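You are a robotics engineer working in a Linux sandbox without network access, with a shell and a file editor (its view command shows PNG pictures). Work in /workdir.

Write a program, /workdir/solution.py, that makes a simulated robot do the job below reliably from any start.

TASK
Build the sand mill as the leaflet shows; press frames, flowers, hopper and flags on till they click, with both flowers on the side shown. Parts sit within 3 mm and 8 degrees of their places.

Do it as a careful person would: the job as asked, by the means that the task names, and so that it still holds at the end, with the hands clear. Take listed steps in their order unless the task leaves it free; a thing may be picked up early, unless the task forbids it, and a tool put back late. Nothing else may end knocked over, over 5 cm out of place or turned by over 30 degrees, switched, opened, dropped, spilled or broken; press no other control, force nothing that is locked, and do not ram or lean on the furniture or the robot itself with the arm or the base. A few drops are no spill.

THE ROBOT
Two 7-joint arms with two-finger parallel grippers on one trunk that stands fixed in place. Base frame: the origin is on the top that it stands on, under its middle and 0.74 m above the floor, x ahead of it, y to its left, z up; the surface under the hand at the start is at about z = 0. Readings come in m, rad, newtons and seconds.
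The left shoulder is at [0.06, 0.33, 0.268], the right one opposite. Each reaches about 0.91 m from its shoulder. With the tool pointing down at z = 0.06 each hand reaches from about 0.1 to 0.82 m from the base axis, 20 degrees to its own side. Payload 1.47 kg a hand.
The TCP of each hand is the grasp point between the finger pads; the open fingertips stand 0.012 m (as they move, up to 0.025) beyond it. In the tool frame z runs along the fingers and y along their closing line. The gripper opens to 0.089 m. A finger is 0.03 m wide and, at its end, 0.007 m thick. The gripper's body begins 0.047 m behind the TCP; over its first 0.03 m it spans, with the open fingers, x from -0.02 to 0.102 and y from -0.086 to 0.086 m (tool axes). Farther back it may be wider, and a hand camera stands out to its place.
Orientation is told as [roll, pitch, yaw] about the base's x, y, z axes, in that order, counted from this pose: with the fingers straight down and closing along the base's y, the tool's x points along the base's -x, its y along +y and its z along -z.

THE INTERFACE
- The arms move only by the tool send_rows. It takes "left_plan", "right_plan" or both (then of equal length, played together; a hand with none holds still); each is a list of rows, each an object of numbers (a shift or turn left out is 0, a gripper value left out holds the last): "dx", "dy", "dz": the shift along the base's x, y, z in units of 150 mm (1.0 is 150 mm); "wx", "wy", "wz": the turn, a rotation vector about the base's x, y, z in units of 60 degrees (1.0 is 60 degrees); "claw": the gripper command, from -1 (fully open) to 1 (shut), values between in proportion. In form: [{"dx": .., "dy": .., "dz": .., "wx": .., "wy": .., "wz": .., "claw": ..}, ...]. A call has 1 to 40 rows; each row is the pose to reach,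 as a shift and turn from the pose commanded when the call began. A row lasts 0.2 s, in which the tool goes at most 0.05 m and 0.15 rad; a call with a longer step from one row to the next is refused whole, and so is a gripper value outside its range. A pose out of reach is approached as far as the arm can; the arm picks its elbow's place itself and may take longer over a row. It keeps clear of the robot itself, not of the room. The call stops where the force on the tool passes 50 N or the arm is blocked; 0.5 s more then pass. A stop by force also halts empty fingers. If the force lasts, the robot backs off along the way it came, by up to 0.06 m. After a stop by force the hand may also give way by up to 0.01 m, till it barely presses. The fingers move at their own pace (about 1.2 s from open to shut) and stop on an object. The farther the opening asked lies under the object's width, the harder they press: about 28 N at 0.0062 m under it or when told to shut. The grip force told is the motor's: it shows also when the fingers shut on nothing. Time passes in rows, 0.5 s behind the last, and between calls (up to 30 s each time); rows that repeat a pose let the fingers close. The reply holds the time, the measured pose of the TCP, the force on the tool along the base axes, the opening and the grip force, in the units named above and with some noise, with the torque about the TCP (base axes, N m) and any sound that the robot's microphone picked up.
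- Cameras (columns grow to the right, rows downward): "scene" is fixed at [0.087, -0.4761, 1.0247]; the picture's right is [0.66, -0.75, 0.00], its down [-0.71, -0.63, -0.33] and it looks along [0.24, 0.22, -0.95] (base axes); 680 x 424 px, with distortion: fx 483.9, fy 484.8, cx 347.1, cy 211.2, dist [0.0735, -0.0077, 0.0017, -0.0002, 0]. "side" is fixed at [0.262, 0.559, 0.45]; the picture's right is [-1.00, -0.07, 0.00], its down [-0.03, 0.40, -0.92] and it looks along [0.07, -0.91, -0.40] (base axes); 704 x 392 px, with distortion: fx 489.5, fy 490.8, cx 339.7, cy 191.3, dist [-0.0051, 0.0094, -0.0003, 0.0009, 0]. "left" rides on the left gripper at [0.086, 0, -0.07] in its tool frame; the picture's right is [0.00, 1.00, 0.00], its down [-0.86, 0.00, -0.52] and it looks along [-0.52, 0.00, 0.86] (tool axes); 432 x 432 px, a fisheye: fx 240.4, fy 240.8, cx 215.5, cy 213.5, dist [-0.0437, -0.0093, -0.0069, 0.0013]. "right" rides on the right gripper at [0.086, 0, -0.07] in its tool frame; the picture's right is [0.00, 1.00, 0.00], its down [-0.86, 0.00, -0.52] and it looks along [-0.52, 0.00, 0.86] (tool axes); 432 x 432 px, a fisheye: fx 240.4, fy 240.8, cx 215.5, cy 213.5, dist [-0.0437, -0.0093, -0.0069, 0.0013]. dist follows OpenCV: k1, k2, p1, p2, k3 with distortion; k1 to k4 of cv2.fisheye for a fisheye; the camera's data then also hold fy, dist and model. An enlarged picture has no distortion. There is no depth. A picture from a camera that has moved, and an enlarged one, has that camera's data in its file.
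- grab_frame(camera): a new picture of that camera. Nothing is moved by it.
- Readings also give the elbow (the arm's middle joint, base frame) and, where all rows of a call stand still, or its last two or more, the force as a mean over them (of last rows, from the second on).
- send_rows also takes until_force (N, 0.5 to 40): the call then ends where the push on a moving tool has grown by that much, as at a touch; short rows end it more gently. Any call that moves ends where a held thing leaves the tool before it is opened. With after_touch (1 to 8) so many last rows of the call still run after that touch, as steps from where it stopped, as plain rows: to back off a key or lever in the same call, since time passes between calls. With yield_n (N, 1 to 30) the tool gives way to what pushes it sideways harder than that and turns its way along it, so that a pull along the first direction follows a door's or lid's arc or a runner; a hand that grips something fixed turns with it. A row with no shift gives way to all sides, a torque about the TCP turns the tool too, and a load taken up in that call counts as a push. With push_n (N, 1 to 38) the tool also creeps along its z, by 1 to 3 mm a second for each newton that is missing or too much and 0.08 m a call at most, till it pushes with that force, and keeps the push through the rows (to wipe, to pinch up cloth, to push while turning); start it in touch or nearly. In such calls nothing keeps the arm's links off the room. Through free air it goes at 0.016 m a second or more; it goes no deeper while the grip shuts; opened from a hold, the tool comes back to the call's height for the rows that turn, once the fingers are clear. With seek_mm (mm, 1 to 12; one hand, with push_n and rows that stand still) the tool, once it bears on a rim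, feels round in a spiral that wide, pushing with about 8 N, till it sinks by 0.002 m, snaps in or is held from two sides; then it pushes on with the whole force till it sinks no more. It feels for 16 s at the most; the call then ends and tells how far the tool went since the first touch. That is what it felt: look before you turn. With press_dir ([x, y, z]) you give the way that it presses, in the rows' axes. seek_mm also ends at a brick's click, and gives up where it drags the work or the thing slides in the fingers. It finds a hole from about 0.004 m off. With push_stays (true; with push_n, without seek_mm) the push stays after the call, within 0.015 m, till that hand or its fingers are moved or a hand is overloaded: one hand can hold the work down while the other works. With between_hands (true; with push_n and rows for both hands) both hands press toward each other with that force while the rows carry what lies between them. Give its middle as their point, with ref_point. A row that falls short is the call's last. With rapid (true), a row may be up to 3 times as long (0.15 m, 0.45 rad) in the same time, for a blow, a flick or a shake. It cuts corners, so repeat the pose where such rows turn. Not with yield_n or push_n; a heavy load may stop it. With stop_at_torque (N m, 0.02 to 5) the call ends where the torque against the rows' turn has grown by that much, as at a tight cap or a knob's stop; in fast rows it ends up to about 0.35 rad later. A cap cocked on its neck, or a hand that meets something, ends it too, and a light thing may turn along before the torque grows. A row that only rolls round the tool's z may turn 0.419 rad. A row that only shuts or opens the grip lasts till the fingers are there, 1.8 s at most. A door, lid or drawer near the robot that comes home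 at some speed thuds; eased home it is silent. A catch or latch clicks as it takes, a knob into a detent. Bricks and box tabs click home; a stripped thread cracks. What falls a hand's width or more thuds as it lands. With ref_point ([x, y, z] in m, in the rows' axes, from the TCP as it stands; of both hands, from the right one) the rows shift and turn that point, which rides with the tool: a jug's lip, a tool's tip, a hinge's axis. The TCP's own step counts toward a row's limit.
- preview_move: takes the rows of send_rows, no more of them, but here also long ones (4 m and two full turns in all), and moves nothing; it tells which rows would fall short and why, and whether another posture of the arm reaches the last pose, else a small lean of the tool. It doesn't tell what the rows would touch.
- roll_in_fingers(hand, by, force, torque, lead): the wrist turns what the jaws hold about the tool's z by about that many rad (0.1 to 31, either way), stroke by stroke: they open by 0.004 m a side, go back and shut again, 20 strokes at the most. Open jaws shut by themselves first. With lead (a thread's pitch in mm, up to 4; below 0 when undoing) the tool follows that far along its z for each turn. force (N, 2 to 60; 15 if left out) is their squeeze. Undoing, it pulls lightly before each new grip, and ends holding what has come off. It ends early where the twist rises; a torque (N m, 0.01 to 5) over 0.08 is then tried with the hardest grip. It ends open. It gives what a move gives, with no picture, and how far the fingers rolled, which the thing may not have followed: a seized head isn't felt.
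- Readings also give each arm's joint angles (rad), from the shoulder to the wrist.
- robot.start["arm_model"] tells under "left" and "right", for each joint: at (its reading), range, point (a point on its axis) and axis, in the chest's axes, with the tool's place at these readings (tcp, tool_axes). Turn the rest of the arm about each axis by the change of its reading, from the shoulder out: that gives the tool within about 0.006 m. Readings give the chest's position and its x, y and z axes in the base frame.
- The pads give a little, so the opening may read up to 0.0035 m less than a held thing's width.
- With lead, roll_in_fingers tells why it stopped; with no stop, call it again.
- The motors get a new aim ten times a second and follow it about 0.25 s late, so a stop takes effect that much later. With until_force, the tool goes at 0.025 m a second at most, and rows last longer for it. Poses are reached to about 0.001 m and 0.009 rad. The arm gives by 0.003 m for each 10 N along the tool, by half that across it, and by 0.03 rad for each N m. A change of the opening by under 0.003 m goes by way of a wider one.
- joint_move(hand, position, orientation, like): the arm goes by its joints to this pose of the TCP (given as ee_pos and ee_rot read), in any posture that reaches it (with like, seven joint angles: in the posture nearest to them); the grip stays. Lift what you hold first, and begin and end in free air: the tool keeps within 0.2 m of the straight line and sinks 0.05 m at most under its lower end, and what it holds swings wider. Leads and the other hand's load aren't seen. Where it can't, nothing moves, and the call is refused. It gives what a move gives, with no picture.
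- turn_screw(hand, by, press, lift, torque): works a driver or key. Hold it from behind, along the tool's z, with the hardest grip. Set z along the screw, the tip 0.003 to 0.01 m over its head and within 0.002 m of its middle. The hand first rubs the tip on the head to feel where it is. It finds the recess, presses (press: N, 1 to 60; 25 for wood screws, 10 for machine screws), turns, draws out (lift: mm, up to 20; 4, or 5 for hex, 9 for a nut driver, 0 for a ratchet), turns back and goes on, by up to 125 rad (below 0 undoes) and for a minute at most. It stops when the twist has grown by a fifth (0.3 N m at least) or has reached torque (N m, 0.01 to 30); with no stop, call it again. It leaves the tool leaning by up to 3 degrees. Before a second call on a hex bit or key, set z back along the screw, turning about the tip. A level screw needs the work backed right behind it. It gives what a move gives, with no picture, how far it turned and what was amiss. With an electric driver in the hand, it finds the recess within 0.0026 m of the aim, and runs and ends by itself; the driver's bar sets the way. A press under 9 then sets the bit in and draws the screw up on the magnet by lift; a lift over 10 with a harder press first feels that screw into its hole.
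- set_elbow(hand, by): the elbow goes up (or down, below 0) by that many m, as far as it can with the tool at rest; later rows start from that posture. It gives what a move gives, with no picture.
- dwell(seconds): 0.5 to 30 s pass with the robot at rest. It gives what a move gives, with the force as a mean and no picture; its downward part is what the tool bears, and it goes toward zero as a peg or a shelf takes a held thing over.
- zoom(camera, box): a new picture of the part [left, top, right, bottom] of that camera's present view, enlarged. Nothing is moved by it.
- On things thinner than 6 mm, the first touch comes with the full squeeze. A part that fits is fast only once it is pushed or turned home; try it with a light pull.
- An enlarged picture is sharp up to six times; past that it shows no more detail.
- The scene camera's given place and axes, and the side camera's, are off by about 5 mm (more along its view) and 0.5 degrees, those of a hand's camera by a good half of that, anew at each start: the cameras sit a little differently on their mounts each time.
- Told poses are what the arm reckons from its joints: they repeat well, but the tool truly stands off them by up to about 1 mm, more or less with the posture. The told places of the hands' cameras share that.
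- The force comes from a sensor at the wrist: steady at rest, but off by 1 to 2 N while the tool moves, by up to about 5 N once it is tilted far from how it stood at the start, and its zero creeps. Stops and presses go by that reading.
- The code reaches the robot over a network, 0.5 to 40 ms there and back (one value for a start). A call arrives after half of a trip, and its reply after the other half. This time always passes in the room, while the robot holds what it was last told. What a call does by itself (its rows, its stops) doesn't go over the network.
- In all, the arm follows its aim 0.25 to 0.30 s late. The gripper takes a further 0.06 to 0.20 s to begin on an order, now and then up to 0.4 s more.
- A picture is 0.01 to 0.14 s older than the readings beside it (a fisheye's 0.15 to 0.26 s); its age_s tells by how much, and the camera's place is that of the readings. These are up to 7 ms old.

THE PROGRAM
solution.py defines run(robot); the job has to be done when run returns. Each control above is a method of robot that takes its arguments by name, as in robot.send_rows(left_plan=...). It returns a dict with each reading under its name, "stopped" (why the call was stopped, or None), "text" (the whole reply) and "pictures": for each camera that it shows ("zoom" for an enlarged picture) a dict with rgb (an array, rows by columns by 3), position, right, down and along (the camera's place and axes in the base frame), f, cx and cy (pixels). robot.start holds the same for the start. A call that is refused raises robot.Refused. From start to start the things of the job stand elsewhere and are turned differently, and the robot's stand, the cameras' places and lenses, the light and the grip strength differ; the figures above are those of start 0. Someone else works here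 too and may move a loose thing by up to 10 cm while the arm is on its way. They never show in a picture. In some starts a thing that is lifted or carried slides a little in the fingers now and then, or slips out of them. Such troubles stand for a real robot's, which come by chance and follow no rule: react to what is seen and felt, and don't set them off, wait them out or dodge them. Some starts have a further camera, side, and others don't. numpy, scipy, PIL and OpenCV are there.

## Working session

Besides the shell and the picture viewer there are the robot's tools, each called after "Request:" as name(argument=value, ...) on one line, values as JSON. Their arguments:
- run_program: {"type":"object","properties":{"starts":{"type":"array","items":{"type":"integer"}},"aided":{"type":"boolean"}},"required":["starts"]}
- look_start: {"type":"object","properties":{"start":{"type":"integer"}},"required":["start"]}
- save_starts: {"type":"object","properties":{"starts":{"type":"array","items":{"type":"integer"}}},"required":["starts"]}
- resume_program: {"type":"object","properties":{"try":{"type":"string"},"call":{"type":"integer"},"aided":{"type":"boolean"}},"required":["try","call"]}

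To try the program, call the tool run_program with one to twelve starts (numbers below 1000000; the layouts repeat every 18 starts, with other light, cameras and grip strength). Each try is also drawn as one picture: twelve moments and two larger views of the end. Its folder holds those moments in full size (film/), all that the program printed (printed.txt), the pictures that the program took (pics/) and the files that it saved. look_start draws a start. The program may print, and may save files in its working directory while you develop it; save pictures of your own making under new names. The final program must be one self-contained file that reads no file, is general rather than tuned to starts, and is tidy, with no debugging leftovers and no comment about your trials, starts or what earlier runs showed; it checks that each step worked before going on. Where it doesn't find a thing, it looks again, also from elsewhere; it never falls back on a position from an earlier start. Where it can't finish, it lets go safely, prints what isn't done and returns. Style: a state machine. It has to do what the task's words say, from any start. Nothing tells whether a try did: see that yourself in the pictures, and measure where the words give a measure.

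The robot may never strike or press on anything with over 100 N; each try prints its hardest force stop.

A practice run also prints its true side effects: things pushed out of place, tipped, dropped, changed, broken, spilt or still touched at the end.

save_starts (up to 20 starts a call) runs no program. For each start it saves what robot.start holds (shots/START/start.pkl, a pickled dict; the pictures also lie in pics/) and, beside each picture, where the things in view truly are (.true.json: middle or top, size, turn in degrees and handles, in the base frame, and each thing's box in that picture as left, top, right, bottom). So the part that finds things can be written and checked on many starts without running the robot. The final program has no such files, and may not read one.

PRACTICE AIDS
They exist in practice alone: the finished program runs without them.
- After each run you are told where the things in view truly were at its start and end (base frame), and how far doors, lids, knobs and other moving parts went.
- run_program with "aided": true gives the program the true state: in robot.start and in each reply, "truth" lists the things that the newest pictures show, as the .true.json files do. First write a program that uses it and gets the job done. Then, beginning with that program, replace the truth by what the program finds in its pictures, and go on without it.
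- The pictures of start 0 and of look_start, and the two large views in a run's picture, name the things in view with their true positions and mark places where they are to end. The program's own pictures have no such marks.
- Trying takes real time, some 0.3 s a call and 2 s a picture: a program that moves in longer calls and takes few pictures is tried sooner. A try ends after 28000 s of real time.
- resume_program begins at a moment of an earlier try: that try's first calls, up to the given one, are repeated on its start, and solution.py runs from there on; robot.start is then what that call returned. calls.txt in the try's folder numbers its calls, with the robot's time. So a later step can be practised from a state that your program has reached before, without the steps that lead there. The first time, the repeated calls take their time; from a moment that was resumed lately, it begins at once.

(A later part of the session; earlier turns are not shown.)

```bash
cd /workdir; cat src/m_job.py
```

```text
# ---------------------------------------------------------------------------
# The job
# ---------------------------------------------------------------------------

MOST_TROUBLES = 24
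PROBES = 1.8 * MM * np.array([0 * EY, EY, -EY, EX, -EX, 2 * EY, -2 * EY])   # where to feel for a socket
# A joint that comes open is heard, not seen. So these kinds are pressed in turn till all have clicked again:
# the floor and the roof for the frames under them, the others for themselves.
MENDING = 2 * [FLOOR, ROOF, FLOOR, FLAG, ROOF, FLOOR, HOPPER, ROOF, FLOOR, SHORT_FRAME, FLOOR, FLOWER, ROOF, FLOOR]


class State(Enum):
    SURVEY = auto()
    PLAN = auto()
    PICK_UP = auto()
    NUDGE = auto()
    HAND_OVER = auto()
    PUT_DOWN = auto()
    INSERT = auto()
    INSPECT = auto()
    PRESS_HOME = auto()
    RESEAT = auto()
    RECOVER = auto()
    FINISH = auto()


class Job:
    """The state machine. Each state's method does its step, checks it and returns the next state."""

    def __init__(self, robot):
        self.rig = Rig(robot)
        self.hands = self.rig.hands
        self.world = World([hand.first_view for hand in self.hands] + [View(robot.start["pictures"]["scene"], Camera())])
        self.eyes = Eyes(self.rig, self.world)
        self.errand = None
        self.suspects = [seat for kind in MENDING for seat in self.world.seats if seat.kind is kind]
        self.straightened = []
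        self.troubles = 0

    def run(self, state):
        while state:
            try:
                state = getattr(self, state.name.lower())()
            except Trouble as trouble:
                print(f"{state.name}: {trouble}")
                self.troubles += 1
                self.eyes.stale |= isinstance(trouble, Lost)
                self.world.berth += 3 * MM * isinstance(trouble, Refusal)
                state = State.RECOVER if self.troubles < MOST_TROUBLES else State.FINISH

    # Steps that the states share

    def open_joints(self):
        return max(0, sum(seat.filled and seat.clicks for seat in self.world.seats) - self.rig.clicks)

    def with_load(self):
        """The next state while a hand holds the errand's part."""
        if self.errand.failures > 2:
            self.errand.seat = None
        if self.errand.seat is None or self.errand.part.kind is BASE:
            return State.PUT_DOWN
        return State.HAND_OVER if self.errand.handed_over else State.INSERT

    def enter(self, hand, poses):
        """Go to the first of the poses, to work along the others."""
        path = reach(self.world, hand, poses)
        hand.exit = poses[0]
        return path

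    def leave(self, hand, step=10 * MM):
        hand.glide(hand.exit, step)
        hand.exit = None

    def feel_in(self, hand, part, grasp):
        tool = part.pose @ grasp.tool
        hand.glide(backed(tool, 40 * MM))
        if hand.feel(tool, 4, 3 * MM) > 3 * MM:
            raise Trouble(f"the fingers met something on their way to the {part.kind.name}")

    def close_on(self, hand, part, grasp):
        self.feel_in(hand, part, grasp)
        hand.grip(0)
        if not grasp.closed_at(hand.width):
            hand.grip(grasp.opening)
            raise Trouble(f"the fingers did not close on the {part.kind.name}")
        hand.load, hand.hold = part, inv(hand.pose) @ part.pose

    def let_go(self, hand, opening, back=BACK):
        hand.grip(opening)
        hand.load, hand.exit = None, backed(hand.pose, back)
        hand.lift_off(opening)
        self.leave(hand)
        self.world.berth = 0.0

    def back_up(self, hand, seat):
        """Set a hand's shut fingertips where they hold the mill against the push on a seat."""
        tool = Planner(self.world, self.hands, None).backing(hand, seat)
        hand.grip(0)
        self.enter(hand, [backed(tool), tool])
        hand.glide(backed(tool, 30 * MM))
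        tool = self.eyes.inspect(hand, seat.bearers[0])[1] @ inv(self.world.site) @ tool
        hand.glide(backed(tool, 6 * MM), 5 * MM)
        hand.glide(tool, 0.7 * MM)
        return hand

    def push(self, ways, most, done, still=None):
        """Push with each hand its way, without drifting and ever harder, till it is done. One hand may just hold still."""
        self.rig.call("dwell", seconds=0.5)
        pushes = [Push(hand, way) for hand, way in ways.items()]
        active = [push for push in pushes if push.hand is not still]
        for _ in range(18):
            force = min(push.force for push in active)
            if done() or force > 0.85 * most or max(push.depth for push in active) > 7 * MM:
                break
            load = min(1.35 * force + 1.2, most - 1)
            for push in active:
                push.advance()
            self.rig.step({push.hand: push.aim(load) for push in pushes})

    def press(self, hand, seat, backer):
        """Press the held part into its seat till it clicks."""
        way, snaps = -self.world.way_out(seat), self.rig.snaps
        ways = {hand: way, backer: -way} if seat.kind is FLOWER else {hand: way}
        self.push(ways, 16 if seat.kind is TALL_FRAME else 5, lambda: self.rig.snaps > snaps, backer)
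        if seat.kind is FLOWER:
            self.rig.step({h: h.pose for h in ways})

    # The states

    def survey(self):
        self.eyes.survey()
        world = self.world
        if any(hand.load for hand in self.hands):
            return self.with_load()
        if not world.mill:
            base = world.base
            world.site = choose_site(world, self.hands, base)
            if world.site is base.pose:
                world.loose.remove(base)
                world.seats[0].filled = True
        return State.PLAN

    def plan(self):
        self.world.tight = 0
        if self.world.open_seats:
            self.errand = next_errand(self.world, self.hands)
            return State.PICK_UP
        if self.open_joints() and self.suspects:
            return State.RESEAT if self.suspects[0].clicks else State.PRESS_HOME
        return State.FINISH

    def pick_up(self):
        part, hand, grasp = self.errand.part, self.errand.hand, self.errand.grasp
        planner = Planner(self.world, self.hands, part, room=0.3)
        tool, lift = part.pose @ grasp.tool, planner.lift()
        hand.grip(grasp.opening)
        self.enter(hand, [backed(tool), tool, moved(tool, lift)])
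        planned = part.pose
        self.eyes.locate(hand, part)
        part.pose = part.kind.nearest_twin(part.pose, planned)
        grasp = min(grasp.twins(part), key=lambda twin: norm(gap(tool, part.pose @ twin.tool)[1]))
        if part.kind.miss(part.pose, planned)[1] > 25 * DEG or not planner.fits(part.pose @ grasp.tool, grasp, lift):
            raise Trouble(f"seen from close by, the {part.kind.name} needs another grasp")
        if grasp.nudge is not None:
            self.errand.grasp = grasp
            return State.NUDGE
        self.close_on(hand, part, grasp)
        self.world.loose.remove(part)
        hand.exit = moved(hand.aim, lift)
        hand.glide(moved(hand.aim, 25 * MM * EZ), 5 * MM)
        self.leave(hand, 20 * MM)
        return self.with_load()

    def nudge(self):
        """Turn a cornered part between the closing fingers, toward a line in which it can be picked up."""
        part, hand, grasp = self.errand.part, self.errand.hand, self.errand.grasp
        self.feel_in(hand, part, grasp)
        hand.grip(grasp.width)
        part.pose = part.pose @ grasp.tool @ grasp.nudge @ inv(grasp.tool)
        part.asides += 1
        self.let_go(hand, grasp.opening)
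        self.eyes.locate(hand, part)
        return State.PLAN

    def hand_over(self):
        part, giver, taker = self.errand.part, self.errand.hand, self.errand.hand.other
        planner = Planner(self.world, self.hands, part)
        given = replace(self.errand.grasp, tool=inv(giver.hold))
        meeting = planner.meeting(giver, given, planner.takings(taker, self.errand.seat))
        if not meeting:
            raise Trouble(f"the hands cannot meet with the {part.kind.name}")
        grasp, part.pose = meeting
        giving, taking = part.pose @ given.tool, part.pose @ grasp.tool
        taker.grip(grasp.opening)
        reach(self.world, giver, [giving, backed(giving, 1.5 * BACK)])
        self.enter(taker, [backed(taking, 1.5 * BACK)])
        taker.glide(backed(taking, 45 * MM))
        part.pose = self.eyes.offered(taker)
        if norm(gap(taking, part.pose @ grasp.tool)[1]) > 15 * DEG:
            raise Trouble(f"the {part.kind.name} has turned in the fingers")
        self.close_on(taker, part, grasp)
        self.errand = replace(self.errand, hand=taker, grasp=grasp, handed_over=False)
        taker.exit = None
        self.let_go(giver, given.opening, 1.5 * BACK)
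        return State.INSERT

    def put_down(self):
        part, hand, seat = self.errand.part, self.errand.hand, self.errand.seat
        grasp = replace(self.errand.grasp, tool=inv(hand.hold))
        part.pose = hand.pose @ hand.hold
        goal = self.world.site if seat else Planner(self.world, self.hands, part).spot(hand, grasp, self.errand.spots_tried)
        if goal is None:
            self.world.tight = 2
            raise Trouble(f"there is no place to put the {part.kind.name} down")
        self.errand.spots_tried += (goal,)
        tool = goal @ grasp.tool
        self.enter(hand, [moved(tool, HOVER * EZ), tool, backed(tool)])
        hand.feel(moved(tool, -1 * MM * EZ), 3, 2 * MM)
        part.pose = laid_down(part.kind, hand.pose @ hand.hold)
        part.asides += 1
        self.world.loose.append(part)
        self.let_go(hand, grasp.opening)
        self.eyes.locate(hand, part)
        if seat:
            self.world.loose.remove(part)
            self.world.site, seat.filled = part.pose, True
        return State.PLAN

    def insert(self):
        world, hand, seat = self.world, self.errand.hand, self.errand.seat
        grasp = replace(self.errand.grasp, tool=inv(hand.hold))
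        goal = Planner(world, self.hands, hand.load, room=0.5).placing(hand, self.errand.grasp, seat)[1]
        if goal is None:
            self.errand.seat = None
            raise Trouble(f"the {hand.name} hand cannot get the {seat.kind.name} to its seat")
        site, way = world.site, world.way_out(seat)
        seat.local = inv(site) @ goal

        def tool(out):
            return moved(site @ seat.local, way * out) @ inv(hand.hold)

        path = self.enter(hand, [tool(seat.free + HOVER), tool(0), backed(tool(0))])
        pieces = [(seat.kind, moved(goal, way * seat.free))] + [world.seated(bearer).piece for bearer in seat.bearers[-2:]]
        self.eyes.watch(hand.other, pieces, hand.balls(path))
        for out in (15 * MM, 4 * MM):
            hand.glide(tool(seat.free + out), 5 * MM)
            site = self.eyes.sight(hand, seat, site)
            if abs(gap(inv(grasp.tool), hand.hold)[1][1]) > 6 * DEG:
                self.errand.grasp = replace(grasp, tool=inv(hand.hold))
                raise Trouble(f"the {seat.kind.name} has turned in the fingers")
        backer = self.back_up(hand.other, seat) if seat.backed else None
        hand.exit, snaps = tool(seat.free + HOVER), self.rig.snaps
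        for probe in PROBES if seat.kind in (RAKE, SPADE) else PROBES[:1]:
            hand.glide(moved(tool(seat.free + 2 * MM), probe), 1 * MM)
            if hand.feel(moved(tool(seat.drop or 2 * MM), probe)) < (4 if self.rig.snaps > snaps else 1.5) * MM:
                break
        else:
            raise Trouble(f"the {seat.kind.name} caught on its way in")
        if seat.clicks:
            self.press(hand, seat, backer)
        seat.filled = True
        self.let_go(hand, grasp.opening)
        if backer:
            self.leave(backer)
        if seat.clicks and self.rig.snaps == snaps:
            self.suspects.insert(0, seat)
            return State.RESEAT
        return State.INSPECT

    def inspect(self):
        seat = self.errand.seat
        part, site = self.eyes.inspect(self.errand.hand, seat)
        off, angle = seat.kind.miss(part.pose, site @ seat.local)
        if seat.bearers[0].kind is BASE:
            self.world.site = laid_down(BASE, site)
        if seat.takes(part, site):
            return State.PLAN
        if not seat.clicks or off > 5 * MM:
            self.world.loose.append(part)
            seat.filled = False
        elif seat not in self.straightened:
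            self.straightened.append(seat)
            self.suspects.insert(0, seat)
            return State.RESEAT
        raise Trouble(f"the {seat.kind.name} sits {off / MM:.1f} mm and {angle / DEG:.0f} degrees off")

    def press_home(self):
        """Press on both ends of a plate at once, so that the frames under it click again."""
        seat, tools = self.suspects.pop(0), {}
        self.world.tight = 1
        for hand in self.hands:
            tool = moved(plate_end(self.world.site, seat, hand.arm.mirror), 4 * MM * EZ)
            hand.grip(STRADDLE)
            self.enter(hand, [backed(tool), tool])
            hand.glide(backed(tool, 30 * MM))
            tools[hand] = self.eyes.inspect(hand, seat)[0].pose @ inv(self.world.seated(seat).pose) @ tool
        for hand, tool in tools.items():
            hand.glide(tool, 4 * MM)
        in_vain = 0
        for _ in range(14 if seat.kind is FLOOR else 1):
            self.rig.step({hand: moved(tool, -2 * MM * EZ) for hand, tool in tools.items()})
            self.push(dict.fromkeys(tools, -EZ), 18 if seat.kind is FLOOR else 6, lambda: not self.open_joints())
            in_vain = in_vain + 1 if self.open_joints() else 0
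            self.rig.step({hand: moved(hand.pose, 3 * MM * EZ) for hand in tools}, relax=True)
            if not self.open_joints() or in_vain == 2:
                break
        for hand in self.hands:
            self.leave(hand)
        return State.PLAN

    def reseat(self):
        """Draw a part a little way out of its seat, turn it straight and press it in again."""
        self.errand = reseating_errand(self.world, self.hands, self.suspects.pop(0))
        if not self.errand:
            return State.PLAN
        hand, grasp, seat = self.errand.hand, self.errand.grasp, self.errand.seat
        tool = self.errand.part.pose @ grasp.tool
        hand.grip(grasp.opening)
        self.enter(hand, [backed(tool), tool])
        hand.glide(backed(tool, 40 * MM))
        part, site = self.eyes.inspect(hand, seat)
        self.close_on(hand, part, grasp)
        straight = seat.kind.nearest_twin(site @ seat.local, part.pose)
        twist = swing(part.pose[:3, 2], straight[:3, 2]) if seat.kind is FLOWER else EZ * gap(part.pose, straight)[1]
        tool = turn(twist, apply(part.pose, 8 * MM * EZ)) @ hand.aim
        try:
            backer = self.back_up(hand.other, seat) if seat.backed else None
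            hand.glide(moved(tool, 2.5 * MM * self.world.way_out(seat)), 1 * MM)
            self.press(hand, seat, backer)
        finally:
            self.let_go(hand, grasp.opening)
        if backer:
            self.leave(backer)
        return State.INSPECT

    def recover(self):
        """Get the hands out, then try again, put the load down or look the table over."""
        for hand in self.hands:
            if hand.load and not self.errand.grasp.closed_at(hand.width):
                hand.load, self.eyes.stale = None, True
                hand.grip(self.errand.grasp.opening)
            if hand.exit is not None:
                hand.exit, way_out = None, hand.exit
                hand.glide(way_out, 10 * MM)
        if self.errand:
            self.errand.part.setbacks += (self.errand,)
        if not any(hand.load for hand in self.hands):
            return State.SURVEY if self.eyes.stale else State.PLAN
        self.errand.failures += 1
        if self.errand.failures % 2 == 0 and self.eyes.stale:
            return State.SURVEY
        return self.with_load()

    def finish(self):
        """Lay down what is still held, take the hands clear and tell what is left undone."""
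        for hand in self.hands:
            with contextlib.suppress(Trouble):
                if hand.exit is not None:
                    self.leave(hand)
                if hand.load:
                    self.errand.seat = None
                    self.put_down()
            with contextlib.suppress(Trouble):
                if hand.load:
                    hand.feel(moved(hand.aim, -hand.aim[2, 3] * EZ), step=5 * MM)
                    self.let_go(hand, hand.width + 10 * MM)
                if self.world.site is not None:
                    visit(self.world, hand, perches(self.world, hand))
        for seat in self.world.open_seats:
            print(f"Not done: the {seat.kind.name} is not in its place")
        if self.open_joints():
            print(f"Not done: {self.open_joints()} of the joints did not click")
        return None


def run(robot):
    Job(robot).run(State.SURVEY)
```

```bash
cd /workdir; cat src/k_plan.py src/j_grasp.py
```

```text
# ---------------------------------------------------------------------------
# Planning: which hand takes a part by which grasp, and where to
# ---------------------------------------------------------------------------

BACK = 60 * MM    # a hand comes and leaves so far along its fingers
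HOVER = 45 * MM   # a held part starts its way in so far before it meets anything
STRADDLE = 44 * MM   # open so wide, the fingers pass a flower and still stand on a plate


@dataclass
class Errand:
    """A part to be fetched for a seat, or without one to be set aside."""

    part: Part
    hand: Hand
    grasp: Grasp
    seat: Seat = None
    handed_over: bool = False
    cost: float = 0.0
    failures: int = 0
    spots_tried: tuple = ()


def backed(tool, by=BACK):
    return tool @ shift(z=-by)


def lean(tool):
    return math.acos(np.clip(-tool[2, 2], -1, 1))


def grippers_apart(a, b):
    """Whether two grasps leave each other room to come and go."""
    if a.tool[:3, 2] @ b.tool[:3, 2] > 0.75:
        return False
    for one, other in ((a, b), (b, a)):
        balls = balls_at(inv(one.tool) @ other.tool, box_balls(gripper_boxes(other.opening), 9 * MM))
        if (box_distance(swept_boxes(one.opening, BACK), balls[:, :3]) < balls[:, 3]).any():
            return False
    return True


class Planner:
    """Plans for one part among the other things as they stand, with that share of the usual room round the gripper."""

    def __init__(self, world, hands, part, room=1.0):
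        self.world, self.part, self.room = world.without(part), part, room * (0.5 if world.tight else 1)
        self.points = self.world.points()
        self.spaces = {hand: Space(self.world, hand) for hand in hands}

    def clear(self, tool, width, back=0.0):
        """Whether the gripper touches nothing at that pose and on its way back."""
        boxes = swept_boxes(width, back, self.room)
        corners = apply(tool, box_corners(boxes))
        if corners[:, 2].min() < -1.2 * MM or self.world.wall_gaps(corners).min() < (-15 * MM if self.world.tight else 0):
            return False
        points = self.points[((self.points > corners.min(0)) & (self.points < corners.max(0))).all(1)]
        points = apply(inv(tool), points)[:, None]
        return not ((points > boxes[..., 0]) & (points < boxes[..., 1])).all(2).any()

    def fits(self, tool, grasp, way):
        """Whether the gripper has room to come and close at that pose, and to carry the part along the way."""
        return (self.clear(tool, grasp.opening, BACK)
                and all(self.clear(moved(tool, way * share), grasp.width) for share in (0, 0.3, 0.6, 1)))

    def strain(self, hand, width, poses):
        """How awkward and how tight a way through the poses is for a hand at that opening."""
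        space = self.spaces[hand]
        space.tool = hand.tool_balls(width)
        path = space.work(poses)
        if path is None:
            return math.inf
        return hand.arm.strain(path).max() + max(0, 0.8 - space.spare(path, at_work=True).min() / (20 * MM))

    def lift(self):
        """The way up that takes the part above its neighbours."""
        around = np.linalg.norm((self.points - self.part.middle)[:, :2], axis=1) < self.part.kind.radius + 30 * MM
        return EZ * min(0.13, max(self.points[around, 2].max(initial=0) - self.part.skin[:, 2].min(), 0) + HOVER)

    def picks(self, grasps, useful=lambda hand, grasp, twin: True):
        """The grasps, and the errands that lift the part by a useful twin of them, roughly the best first."""
        lift, setbacks = self.lift(), self.part.setbacks
        twins = [(grasp.cost + 1.5 * lean(self.part.pose @ twin.tool) ** 2 + 0.05 * RANDOM.random()
                  + sum(twin.likeness(errand.grasp) for errand in setbacks), twin, grasp)
                 for grasp in grasps for twin in grasp.twins(self.part)]
        twins.sort(key=lambda entry: entry[0])
        options = ((cost, twin, grasp, hand) for cost, twin, grasp in twins
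                   if lean(tool := self.part.pose @ twin.tool) < 65 * DEG and self.fits(tool, twin, lift)
                   for hand in self.spaces if useful(hand, grasp, twin))
        for cost, twin, grasp, hand in itertools.islice(options, 500):
            tool = self.part.pose @ twin.tool
            strain = self.strain(hand, twin.opening, [backed(tool), tool, moved(tool, lift)])
            strain += 0.4 * sum(errand.hand is hand for errand in setbacks)
            if strain < math.inf:
                yield grasp, Errand(self.part, hand, twin, cost=cost + strain)

    def may_press(self, hand, seat):
        """Whether the other hand can back this one up at the seat, if that is needed."""
        return not seat.backed or seat.local[0, 3] * hand.arm.mirror > 0 and self.backing(hand.other, seat) is not None

    def placing(self, hand, grasp, seat):
        """The cost and the part's pose for the best way to seat it by that grasp."""
        if not self.may_press(hand, seat):
            return math.inf, None
        goal, way = self.world.seated(seat).pose, self.world.way_out(seat) * (seat.free + HOVER)
        if seat.kind.folds in (1, 2):
            goals = goal @ seat.kind.twins
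        else:
            upright = heading(goal[2]) - heading(-grasp.tool[:, 2])
            goals = [goal @ turn(EZ * (upright + angle * DEG)) for angle in range(0, 360, 30)]
        best = math.inf, None
        for goal in sorted(goals, key=lambda T: lean(T @ grasp.tool)):
            tool = goal @ grasp.tool
            cost = 3 * lean(tool)
            if cost < min(best[0], 4.5) and self.fits(tool, grasp, way):
                cost += self.strain(hand, grasp.opening, [moved(tool, way), tool, backed(tool)])
                best = (cost, goal) if cost < best[0] else best
        return best

    def backing(self, hand, seat):
        """The pose in which a hand can hold the mill against the push on a seat, or None."""
        return next((tool for tool in backing_poses(self.world.site, seat) if self.clear(backed(tool, 4 * MM), 0, BACK)
                     and self.strain(hand, 0, [backed(tool), tool]) < math.inf), None)

    def direct(self, seat):
        """The best errand that takes the part to the seat in one hand, or None."""
        placings = {(hand, grasp): self.placing(hand, grasp, seat)[0]
                    for hand in self.spaces for grasp in GRASPS[seat.kind] if grasp.seats}
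        picks = self.picks([grasp for grasp in GRASPS[seat.kind] if grasp.seats],
                           lambda hand, grasp, twin: placings[hand, grasp] < math.inf)
        errands = (replace(errand, seat=seat, cost=errand.cost + placings[errand.hand, grasp]) for grasp, errand in picks)
        return min(itertools.islice(errands, 16), key=lambda errand: errand.cost, default=None)

    def takings(self, hand, seat):
        """The grasps by which a hand can seat the part, the best first."""
        costs = {grasp: grasp.cost + self.placing(hand, grasp, seat)[0] for grasp in GRASPS[seat.kind] if grasp.seats}
        grasps = [grasp for grasp in sorted(costs, key=costs.get) if costs[grasp] < math.inf]
        return [twin for grasp in grasps for twin in grasp.twins(self.part)[::1 if seat.kind.folds else 3]]

    def meeting(self, giver, given, takings):
        """A grasp for the other hand and the part's pose for a handover, or None."""
        taker = giver.other
        places = lattice((0.26, 0.32, 0.38), np.arange(-0.16, 0.17, 0.04), (0.12, 0.2, 0.28, 0.37)).reshape(-1, 3)
        places = places[self.spaces[giver].things.query(places)[0] > 0.1]
        turns = np.array([pose(axes=R) for R in Rotation.random(1000, RANDOM).as_matrix()])
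        for taken in itertools.islice((grasp for grasp in takings if grippers_apart(given, grasp)), 4):
            grasps = {giver: given, taker: taken}
            ease = sum((turns @ grasp.tool)[:, :3, 2] @ (0, hand.arm.mirror, -1) for hand, grasp in grasps.items())
            poses = np.array([moved(axes, RANDOM.choice(places)) for axes in turns[np.argsort(-ease)[:16]] for _ in range(3)])
            costs = 2 * poses[:, 2, 3] + sum(self.spaces[hand].strains(backed(poses @ grasp.tool, 1.5 * BACK))
                                             for hand, grasp in grasps.items())
            for T in poses[np.argsort(costs)[:min(8, np.isfinite(costs).sum())]]:
                giving, taking = T @ given.tool, T @ taken.tool
                paths = {giver: self.spaces[giver].work([giving, backed(giving, 1.5 * BACK)]),
                         taker: self.spaces[taker].work([backed(taking, 1.5 * BACK), taking])}
                if all(path is not None and self.spaces[hand].spare(path).min() > 0 for hand, path in paths.items()) and all(
                        ball_gaps(hand.arm.balls(path), hand.other.balls(paths[hand.other])).min() > 30 * MM + self.world.berth
                        for hand, path in paths.items()):
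                    return taken, T
        return None

    def handed_over(self, seat, grasps):
        """An errand that lifts the part by one of the grasps and takes it to the seat by way of the other hand, or None."""
        takings = {hand: self.takings(hand.other, seat) for hand in self.spaces}
        picks = self.picks(grasps, lambda hand, _, twin: any(grippers_apart(twin, grasp) for grasp in takings[hand]))
        for errand in sorted((errand for _, errand in itertools.islice(picks, 6)), key=lambda errand: errand.cost):
            if self.meeting(errand.hand, errand.grasp, takings[errand.hand]):
                return replace(errand, seat=seat, handed_over=True)
        return None

    def spots(self, hand, grasp):
        """Free places on the table, best in reach of both hands, where the hand can put the part down.

        If the grasp does not let it lie, the part is let go leaning or standing.
        """
        kind, site = self.part.kind, self.world.site
        places = lattice(np.arange(0.1, 0.5, 0.02), np.arange(self.world.low[1] + 0.11, 0.3, 0.02)).reshape(-1, 2)
        feet = np.concatenate([circle(0.1) + h.arm.shoulder[:2] for h in hand.rig.hands] + [circle(0.1)])
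        filled = np.r_[self.points[:, :2], apply(site, BASE.skin * 1.3)[:, :2], feet]
        room = cKDTree(filled[spread(filled, 5 * MM)]).query(places)[0] - kind.radius
        costs = (np.linalg.norm(places - (0.28, -0.05), axis=1) + 0.4 * np.linalg.norm(places - self.part.middle[:2], axis=1)
                 - 3 * np.minimum(room, 0.04))
        places = places[[i for i in np.argsort(costs) if room[i] > 10 * MM]]
        places = places[np.sort(spread(places, 0.05))[:30]]
        lying = laid_down(kind, self.part.pose)
        for share in (0, 0.4, 1):
            T = turn(share * swing((lying @ grasp.tool)[:3, 2], -EZ)) @ lying
            T = moved(T, -np.r_[apply(T, kind.middle)[:2], apply(T, kind.corners)[:, 2].min()])
            lowest = apply(T @ grasp.tool, box_corners(swept_boxes(grasp.opening)))[:, 2].min()
            T = moved(T, EZ * np.clip(1 * MM - lowest, 0, 15 * MM))
            for place in places:
                tools = [shift(*place) @ turn(EZ * yaw * DEG) @ T @ grasp.tool for yaw in range(0, 360, 45)]
                strains = [self.strain(hand, grasp.opening, [moved(tool, HOVER * EZ), tool, backed(tool)])
                           if self.fits(tool, grasp, HOVER * EZ) else math.inf for tool in tools]
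                if min(strains) < math.inf:
                    yield tools[np.argmin(strains)] @ inv(grasp.tool)

    def spot(self, hand, grasp, tried):
        """Where to put the part down, or None: if possible away from the spots tried, and handy for its seat."""
        kind, spots = self.part.kind, list(itertools.islice(self.spots(hand, grasp), 10))
        spots = [T for T in spots if all(norm(gap(T, other)[0]) > 0.08 for other in tried)] or spots
        seat = next((seat for seat in self.world.open_seats if seat.kind is kind and kind not in (BASE, FLAG)), None)
        handy = (T for T in spots if seat and Planner(self.world.before(seat), self.spaces, Part(kind, laid_down(kind, T))).direct(seat))
        return next(itertools.chain(handy, spots), None)

    def aside(self, grasps):
        """An errand that lifts the part by one of the grasps and sets it aside, or None."""
        if self.part.asides > (3 if self.world.tight else 1) or self.part.in_holder and self.part.kind is not FLOWER:
            return None
        errands = sorted((errand for _, errand in itertools.islice(self.picks(grasps), 6)), key=lambda errand: errand.cost)
        return next((errand for errand in errands if next(self.spots(errand.hand, errand.grasp), None) is not None), None)


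def lies_on(part, under):
    """Whether some of the part is straight above the other."""
    skin, below = part.skin, under.skin
    pairs = cKDTree(skin[:, :2]).sparse_distance_matrix(cKDTree(below[:, :2]), 1.5 * MM, output_type="ndarray")
    return len(pairs) > 0 and skin[pairs["i"], 2].mean() > below[pairs["j"], 2].mean()


def errand_for(world, hands, part, seat):
    """The errand that gets the part to its seat, or else to a free place from where it may get there; or None."""
    planner = Planner(world, hands, part)
    if seat and not any(planner.takings(hand, seat) for hand in hands):
        return None
    usual, odd = GRASPS[part.kind], ODD_GRASPS[part.kind]
    errand = planner.aside(usual) if len(part.setbacks) >= 2 + 3 * part.asides else None
    errand = errand or seat and (planner.direct(seat) or planner.handed_over(seat, usual)) or planner.aside(usual)
    if errand or not world.tight:
        return errand
    return seat and part.kind is not FLAG and planner.handed_over(seat, odd) or planner.aside(odd)


def freeing_errand(world, hands, part, seat=None, depth=2):
    """The errand for the part, or else one that clears away what hinders it; or None."""
    hindrances = [other for other in world.loose if other is not part and other.kind is FLAG and lies_on(other, part)]
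    errand = None if hindrances else errand_for(world, hands, part, seat)
    if errand or not depth:
        return errand
    if not hindrances:
        def distance(other):
            return min(norm(other.middle - part.middle), 0.4 * norm(other.middle - world.seated(seat).middle) if seat else 1)

        around = sorted((other for other in world.loose if other is not part and distance(other) < 0.12), key=distance)
        groups = [[other] for other in around] + [around] * (len(around) > 1)
        hindrances = next((group for group in groups if errand_for(world.without(*group), hands, part, seat)), [])
    clearing = (freeing_errand(world, hands, other, depth=depth - 1) for other in hindrances)
    return next(filter(None, clearing), None) or errand_for(world, hands, part, seat)


def reseating_errand(world, hands, seat):
    """The best way to take hold of a seated part once more, or None."""
    part = world.seated(seat)
    planner = Planner(world.but(seats=[other for other in world.seats if other is not seat]), hands, part)
    grasps = WAIST_GRASPS if seat.kind is SHORT_FRAME else [grasp for grasp in GRASPS[seat.kind] if grasp.seats]
    errands = []
    for grasp in (twin for grasp in grasps for twin in grasp.twins(part)):
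        tool = part.pose @ grasp.tool
        if lean(tool) < 80 * DEG and planner.fits(tool, grasp, 3 * MM * world.way_out(seat)):
            for hand in (hand for hand in hands if planner.may_press(hand, seat)):
                strain = planner.strain(hand, grasp.opening, [backed(tool), tool])
                errands.append(Errand(part, hand, grasp, seat, cost=grasp.cost + strain))
    return min((errand for errand in errands if errand.cost < math.inf), key=lambda errand: errand.cost, default=None)


def backing_poses(site, seat):
    """Poses in which shut fingertips hold the mill against the push on a seat, the best first.

    For a flower they stand against the short end of its axle, for a flag just over the roof's other end.
    """
    x, _, z = seat.local[:3, 3]
    if seat.kind is FLOWER:
        touch = pose((-36 * MM, 0, z), np.c_[EZ, -EY, EX])
        stances, aside = ((20, 0, 13), (30, 0, 14), (30, 90, 6.5), (30, -90, 6.5)), 3.5
    else:
        end = -np.sign(x)
        touch = pose((46 * MM * end, -25 * MM, z + 0.8 * MM), np.c_[EX * end, -EY * end, -EZ])
        stances, aside = ((40, 90, 7), (40, -90, 7), (30, 90, 7), (30, -90, 7)), 0
    return [site @ touch @ turn(EZ * roll * DEG) @ turn(EY * -pitch * DEG) @ shift(-edge * MM, aside * MM, -tip_reach(0))
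            @ turn(EZ * spin * DEG) for roll in (0, 30, -30) for pitch, spin, edge in stances]


def plate_end(site, seat, end):
    """The pose in which the lower corners of both fingertips touch the top of a plate at its +x or -x end."""
    touch = pose(seat.local[:3, 3] + (46.5 * MM * end, 0, 12 * MM), np.c_[-EX * end, EY * end, -EZ])
    return site @ touch @ turn(EY * 72 * DEG) @ shift(15 * MM, 0, -tip_reach(STRADDLE))


def crowding(world):
    """The loose parts that lie where the mill is to be, or too near it to be picked up once it has grown."""
    footprint = cKDTree(apply(world.site, BASE.skin)[:, :2])
    parts = []
    for part in world.loose:
        if part.kind is not BASE:
            x, y, _ = np.abs(apply(inv(world.site), part.middle))
            by_tower = math.hypot(max(x - 0.05, 0), max(y - 0.03, 0)) < 0.07 and part.kind not in (TALL_FRAME, BIG_WHEEL)
            if by_tower or footprint.query(part.skin[:, :2])[0].min() < 5 * MM:
                parts.append(part)
    return parts


def workable(world, hands):
    """Whether the hands have room at the world's site to press on the floor, and for the flowers, the tools and the flags."""
    tools = [part for part in world.loose if part.kind in (RAKE, SPADE)]
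    for seat in world.seats:
        if seat.kind is FLOOR:
            finished = world.before(world.seats[-1]).but(loose=[], tight=1)
            ends = {hand: plate_end(world.site, seat, hand.arm.mirror) for hand in hands}
            if any(Space(finished, hand).work([backed(tool), tool]) is None for hand, tool in ends.items()):
                return False
        elif seat.kind in (FLOWER, RAKE, SPADE, FLAG):
            planner = Planner(world.before(seat).but(loose=tools), hands, world.seated(seat))
            if not any(planner.placing(hand, grasp, seat)[0] < math.inf for hand in hands[seat.kind is not FLAG:]
                       for grasp in GRASPS[seat.kind] if grasp.seats):
                return False
    return True


def choose_site(world, hands, base):
    """Where to build: where the base lies if that will do, or else close by with the flowers' side to the right."""
    sites = [shift(x, base.pose[1, 3] + y) @ turn(EZ * -90 * DEG)
             for x in np.arange(0.24, 0.41, 0.02) for y in np.arange(-0.08, 0.09, 0.02)]
    if abs(wrap(heading(base.pose[:, 0]) + 90 * DEG)) < 15 * DEG:
        sites.append(base.pose)
    fixed = world.but(loose=[]).points()
    fixed = cKDTree(fixed[fixed[:, 2] < 0.05, :2])
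    options = []
    for site in sites:
        crowd = crowding(world.but(site=site))
        room = fixed.query(apply(site, BASE.skin[::5])[:, :2])[0].min()
        if room > (0 if site is base.pose else 10 * MM) and not any(part.kind in (SHORT_FRAME, RAKE, SPADE) for part in crowd):
            cost = norm(gap(site, base.pose)[0]) + abs(site[0, 3] - 0.32) + 0.1 * (len(crowd) + (site is not base.pose))
            options.append((cost, world.but(site=site).without(base, *crowd)))
    for _, option in sorted(options, key=lambda entry: entry[0]):
        if workable(option, hands):
            return option.site
    raise Lost("there is no room to build the mill")


def next_errand(world, hands):
    """What to do next for the first open seat. Parts that there is no way to fetch are forgotten, to be found anew."""
    seat = world.open_seats[0]
    crowd = crowding(world) if len(world.mill) <= 1 else []
    wanted = [(part, None) for part in crowd] or [(part, seat) for part in world.loose if part.kind is seat.kind]
    for world.tight, depth in ((0, 0), (1, 0), (0, 2), (2, 0), (2, 2)):
        errands = [errand for part, goal in wanted if (errand := freeing_errand(world, hands, part, goal, depth))]
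        if errands:
            return min(errands, key=lambda errand: (errand.seat is None, errand.handed_over, errand.cost))
    world.berth = 0.0
    world.loose = [part for part in world.loose if part.kind is BASE or all(part is not other for other, _ in wanted)]
    raise Lost(f"no way was found to fetch the {seat.kind.name}")


# ---------------------------------------------------------------------------
# Ways to hold the parts
# ---------------------------------------------------------------------------

@dataclass(eq=False)
class Grasp:
    tool: np.ndarray   # the tool's pose in the part's frame
    width: float
    opening: float     # of the fingers on their way in and out
    cost: float
    seats: bool        # whether the part may be put into the mill by it
    spins: bool        # whether it fits at any turn about the part's z
    nudge: np.ndarray = None   # if the fingers only turn the part: how, in the tool frame

    def closed_at(self, width):
        """Whether fingers that have stopped at that width hold the part as meant."""
        return abs(width - self.width) < 2 * MM + 0.08 * self.width

    def likeness(self, other):
        """From 1 where the fingertips of both grasps come down in the same places, toward 0."""
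        a, b = (apply(g.tool, [(0, side * g.opening / 2, tip_reach(g.opening)) for side in (-1, 1)]) for g in (self, other))
        return math.exp(-min(norm(a - b), norm(a - b[::-1])) / (10 * MM))

    def twins(self, part):
        """The like grasps round the part's z. On something round that is not upright, one of them closes level."""
        if self.spins or not part.kind.folds:
            level = heading(part.pose[2]) - heading(self.tool[:, 1]) + 90 * DEG if abs(part.pose[2, 2]) < 0.95 else 0
            angles = level + np.arange(0, 360, 15) * DEG
        else:
            angles = np.arange(0, 360, 360 // part.kind.folds) * DEG
        return [replace(self, tool=turn(EZ * angle) @ self.tool) for angle in angles]


def pinches(point, approach, across, width, depth, pitches, gape=16, cost=0.0, seats=False, spins=False):
    """Grasps that close across a point, with the pads' foremost corner so deep beyond it (all in mm).

    The tool comes along the approach, pitched either way about the closing line, with its camera on either side.
    """
    grasps = []
    for pitch in sorted({sign * pitch * DEG for pitch in pitches for sign in (1, -1)}):
        z = turn(across * pitch)[:3, :3] @ approach
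        tips = (point + approach * (depth - 14 * abs(math.sin(pitch)))) * MM
        for y in (across, -across):
            tool = pose(tips - z * tip_reach(width * MM), np.c_[np.cross(y, z), y, z])
            opening = min((width + gape) * MM, WIDE_OPEN)
            grasps.append(Grasp(tool, width * MM, opening, cost + 1.5 * pitch ** 2, seats, spins))
    return grasps


def all_round(kind, *lines, spins=False):
    """Odd grasps for a part that lies awkwardly: across each line (point, direction, width and depth)
    from every side from which the gripper clears the part itself."""
    grasps = []
    for (point, across, width, depth), angle in itertools.product(lines, range(0, 360, 15)):
        approach = turn(across * angle * DEG)[:3, :3] @ np.roll(across, 1)
        for grasp in pinches(point, approach, across, width, depth, (0,), 8, cost=2, spins=spins):
            skin = apply(inv(grasp.tool), kind.skin)
            if all(box_distance(swept_boxes(w, 0.1, 0), skin).min() > 0 for w in (grasp.width + 3.5 * MM, grasp.opening)):
                grasps.append(grasp)
    return grasps


def frame_grasps(notch):
    grasps = pinches((0, 0, notch + 12), -EZ, EY, 7.7, 0, (0, 15, 30), 18, seats=True)
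    return grasps + pinches((0, 0, 8), -EY, EX, 55.5, 2.5, (0, 20))


def wheel_grasps(radius):
    grasps = pinches((0, 0, 0), -EX, EY, 2 * radius - 3, 0.6 * radius, (0,), 18, seats=True)
    return grasps + pinches((0, 0, 41), -EX, EY, 6, 8, (0, 25))


def plate_grasps():
    grasps = []
    for x in (0, 18):
        grasps += pinches((x, 0, 6), -EZ, EY, 58, 4.6, (0, 15, 30), cost=x / 20, seats=True)
        grasps += pinches((x, 0, 6), -EZ, EY, 58, 4.6, (0,), 7, cost=1.5 + x / 20, seats=True)
    return grasps + pinches((24, 0, 6), EZ, EY, 58, 4.6, (0, 20)) + pinches((28, 29, 6), -EY, EZ, 12, 12, (0, 25))


def flower_grasps():
    from_face = pinches((0, 0, 11.5), -EZ, EY, 36.5, 9.3, (20, 30, 40), seats=True)
    camera_on_top = [grasp for grasp in from_face if grasp.tool[2, 0] < 0]
    return (camera_on_top + pinches((0, 0, 11.5), -EZ, EY, 36.5, 8, (0, 55))
            + pinches((0, 0, 0), EZ, EY, 14.8, 7, (0, 25), spins=True))


def tool_grasps(height, width):
    grasps = pinches((0, 0, height), -EZ, EY, width, 0, (0, 15, 25, 35, 45, 60), 13 - width, seats=True)
    return grasps + pinches((0, 0, 32), -EY, EX, 7.6, 2.4, (0,), spins=True)


def flag_grasps():
    """From the top the pads also take in most of the pennant, so that it cannot turn far."""
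    grasps = pinches((0, 6, 51), -EZ, EX, 6.8, 0, (0, 15, 30), 12, seats=True)
    for (i, z), (j, depth), (k, gape) in itertools.product(enumerate((26, 19)), enumerate((6, 3.4, 2.4)), enumerate((14, 7))):
        grasps += pinches((0, 0, z), -EX, EY, 6.8, depth, (0, 20, 40), gape, 0.3 * i + 0.4 * j + k, spins=True)
    return grasps


def cornered_flag_grasps():
    """End to end, or askew with the pads' lower corners on either side of the pole.

    Far askew the fingers cannot hold it, but they swing it part of the way into line with them.
    """
    grasps = [grasp for y in (-12, 12) for grasp in pinches((0, y, 31.5), -EX, EZ, 80, 2.4, (0,), cost=2.5, spins=True)]
    for z, depth, side, angle in itertools.product((20, 28), (4.5, 3), (-1, 1), (0, 8, 16, 42, 55)):
        skew, swung = (turn(EX * side * a * DEG, EZ * z * MM) for a in (angle, angle - 28))
        cost = 2.5 + 3 / depth + (angle / 20 if angle < 28 else 3 + 100 / angle)
        for grasp in pinches((0, 0, z), -EX, EY, 6.8, depth, (30, 45), 12 + 0.4 * angle, cost, spins=True):
            grasp.tool = skew @ shift(z=14 * MM * grasp.tool[2, 0] * np.sign(grasp.tool[0, 0])) @ grasp.tool
            grasps.append(grasp if angle < 28 else replace(grasp, width=10 * MM, nudge=inv(grasp.tool) @ swung @ grasp.tool))
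    return grasps


GRASPS = {
    BASE: [grasp for x in (-30, 30) for grasp in pinches((x, 0, 16), -EZ, EX, 18, 10.5, (0, 15), seats=True)],
    TALL_FRAME: frame_grasps(36.6), SHORT_FRAME: frame_grasps(20), BIG_WHEEL: wheel_grasps(32), SMALL_WHEEL: wheel_grasps(24),
    FLOOR: plate_grasps(), ROOF: plate_grasps(), FLOWER: flower_grasps(), FLAG: flag_grasps(),
    SPADE: tool_grasps(70, 4), RAKE: tool_grasps(62, 6),
    HOPPER: (pinches((0, 0, 39), -EZ, EY, 58.2, 10, (0, 15, 30, 45), seats=True)
             + pinches((0, 0, 39), -EX, EY, 58.2, 10, (0, 20)) + pinches((0, 0, 0), EZ, EY, 15.6, 8, (0, 25))),
    SIEVE: (pinches((0, 0, 28), -EZ, EY, 13, 17, (0, 15, 30), 14, seats=True)
            + pinches((0, 0, 2), EZ, EY, 50, 8, (0, 25, 50)))}
ODD_GRASPS = {
    BASE: all_round(BASE, ((30, 0, 16), EX, 18, 8), ((-30, 0, 16), EX, 18, 8), ((0, 45, 6), EZ, 12, 0), ((0, -45, 6), EZ, 12, 0)),
    **{kind: all_round(kind, ((0, 0, 10), EY, 7.7, 0), ((20, 0, top - 14), EY, 7.7, 0), ((0, 0, 8), EX, 55.5, 2.5),
                       ((0, 0, top - 8), EX, 55.5, 2.5)) for kind, top in ((TALL_FRAME, 80), (SHORT_FRAME, 62))},
    **{kind: all_round(kind, ((0, 0, 0), EY, 2 * r - 3, 12), ((r - 18, 0, 0), EZ, 38, 0), ((0, 0, 41), EY, 6, 8))
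       for kind, r in ((BIG_WHEEL, 32), (SMALL_WHEEL, 24.8))},
    **{kind: all_round(kind, ((0, 0, 6), EY, 58, 4.6), ((36, 0, 6), EY, 58, 4.6), ((36, 15, 6), EZ, 12, 0),
                       ((36, -15, 6), EZ, 12, 0)) for kind in (FLOOR, ROOF)},
    **{kind: all_round(kind, ((0, 0, 68), EY, 5, 0)) + all_round(kind, ((0, 0, 32), EX, 7.6, 2.4), spins=True)
       for kind in (SPADE, RAKE)},
    FLOWER: all_round(FLOWER, ((0, 0, 11.5), EY, 36.5, 2.5), ((0, 0, 7.5), EZ, 15, 4)),
    HOPPER: all_round(HOPPER, ((0, 0, 39), EY, 58.2, 6), ((25.5, 0, 41), EX, 7, 4), ((0, 0, 4), EY, 15.6, 4)),
    SIEVE: all_round(SIEVE, ((0, 0, 20), EY, 13, 4), ((0, 0, 2), EY, 50, 8), ((17, 0, 1.75), EZ, 3.5, 6)),
    FLAG: cornered_flag_grasps()}
# From the side on a teal frame that stands in the finished tower.
WAIST_GRASPS = [grasp for gape, cost in ((12, 0), (5, 1)) for depth in (7, 4)
                for grasp in pinches((0, 0, 23), -EY, EX, 50.5, depth, (15, 25, 35, 45), gape, cost + 2 / depth)]
```

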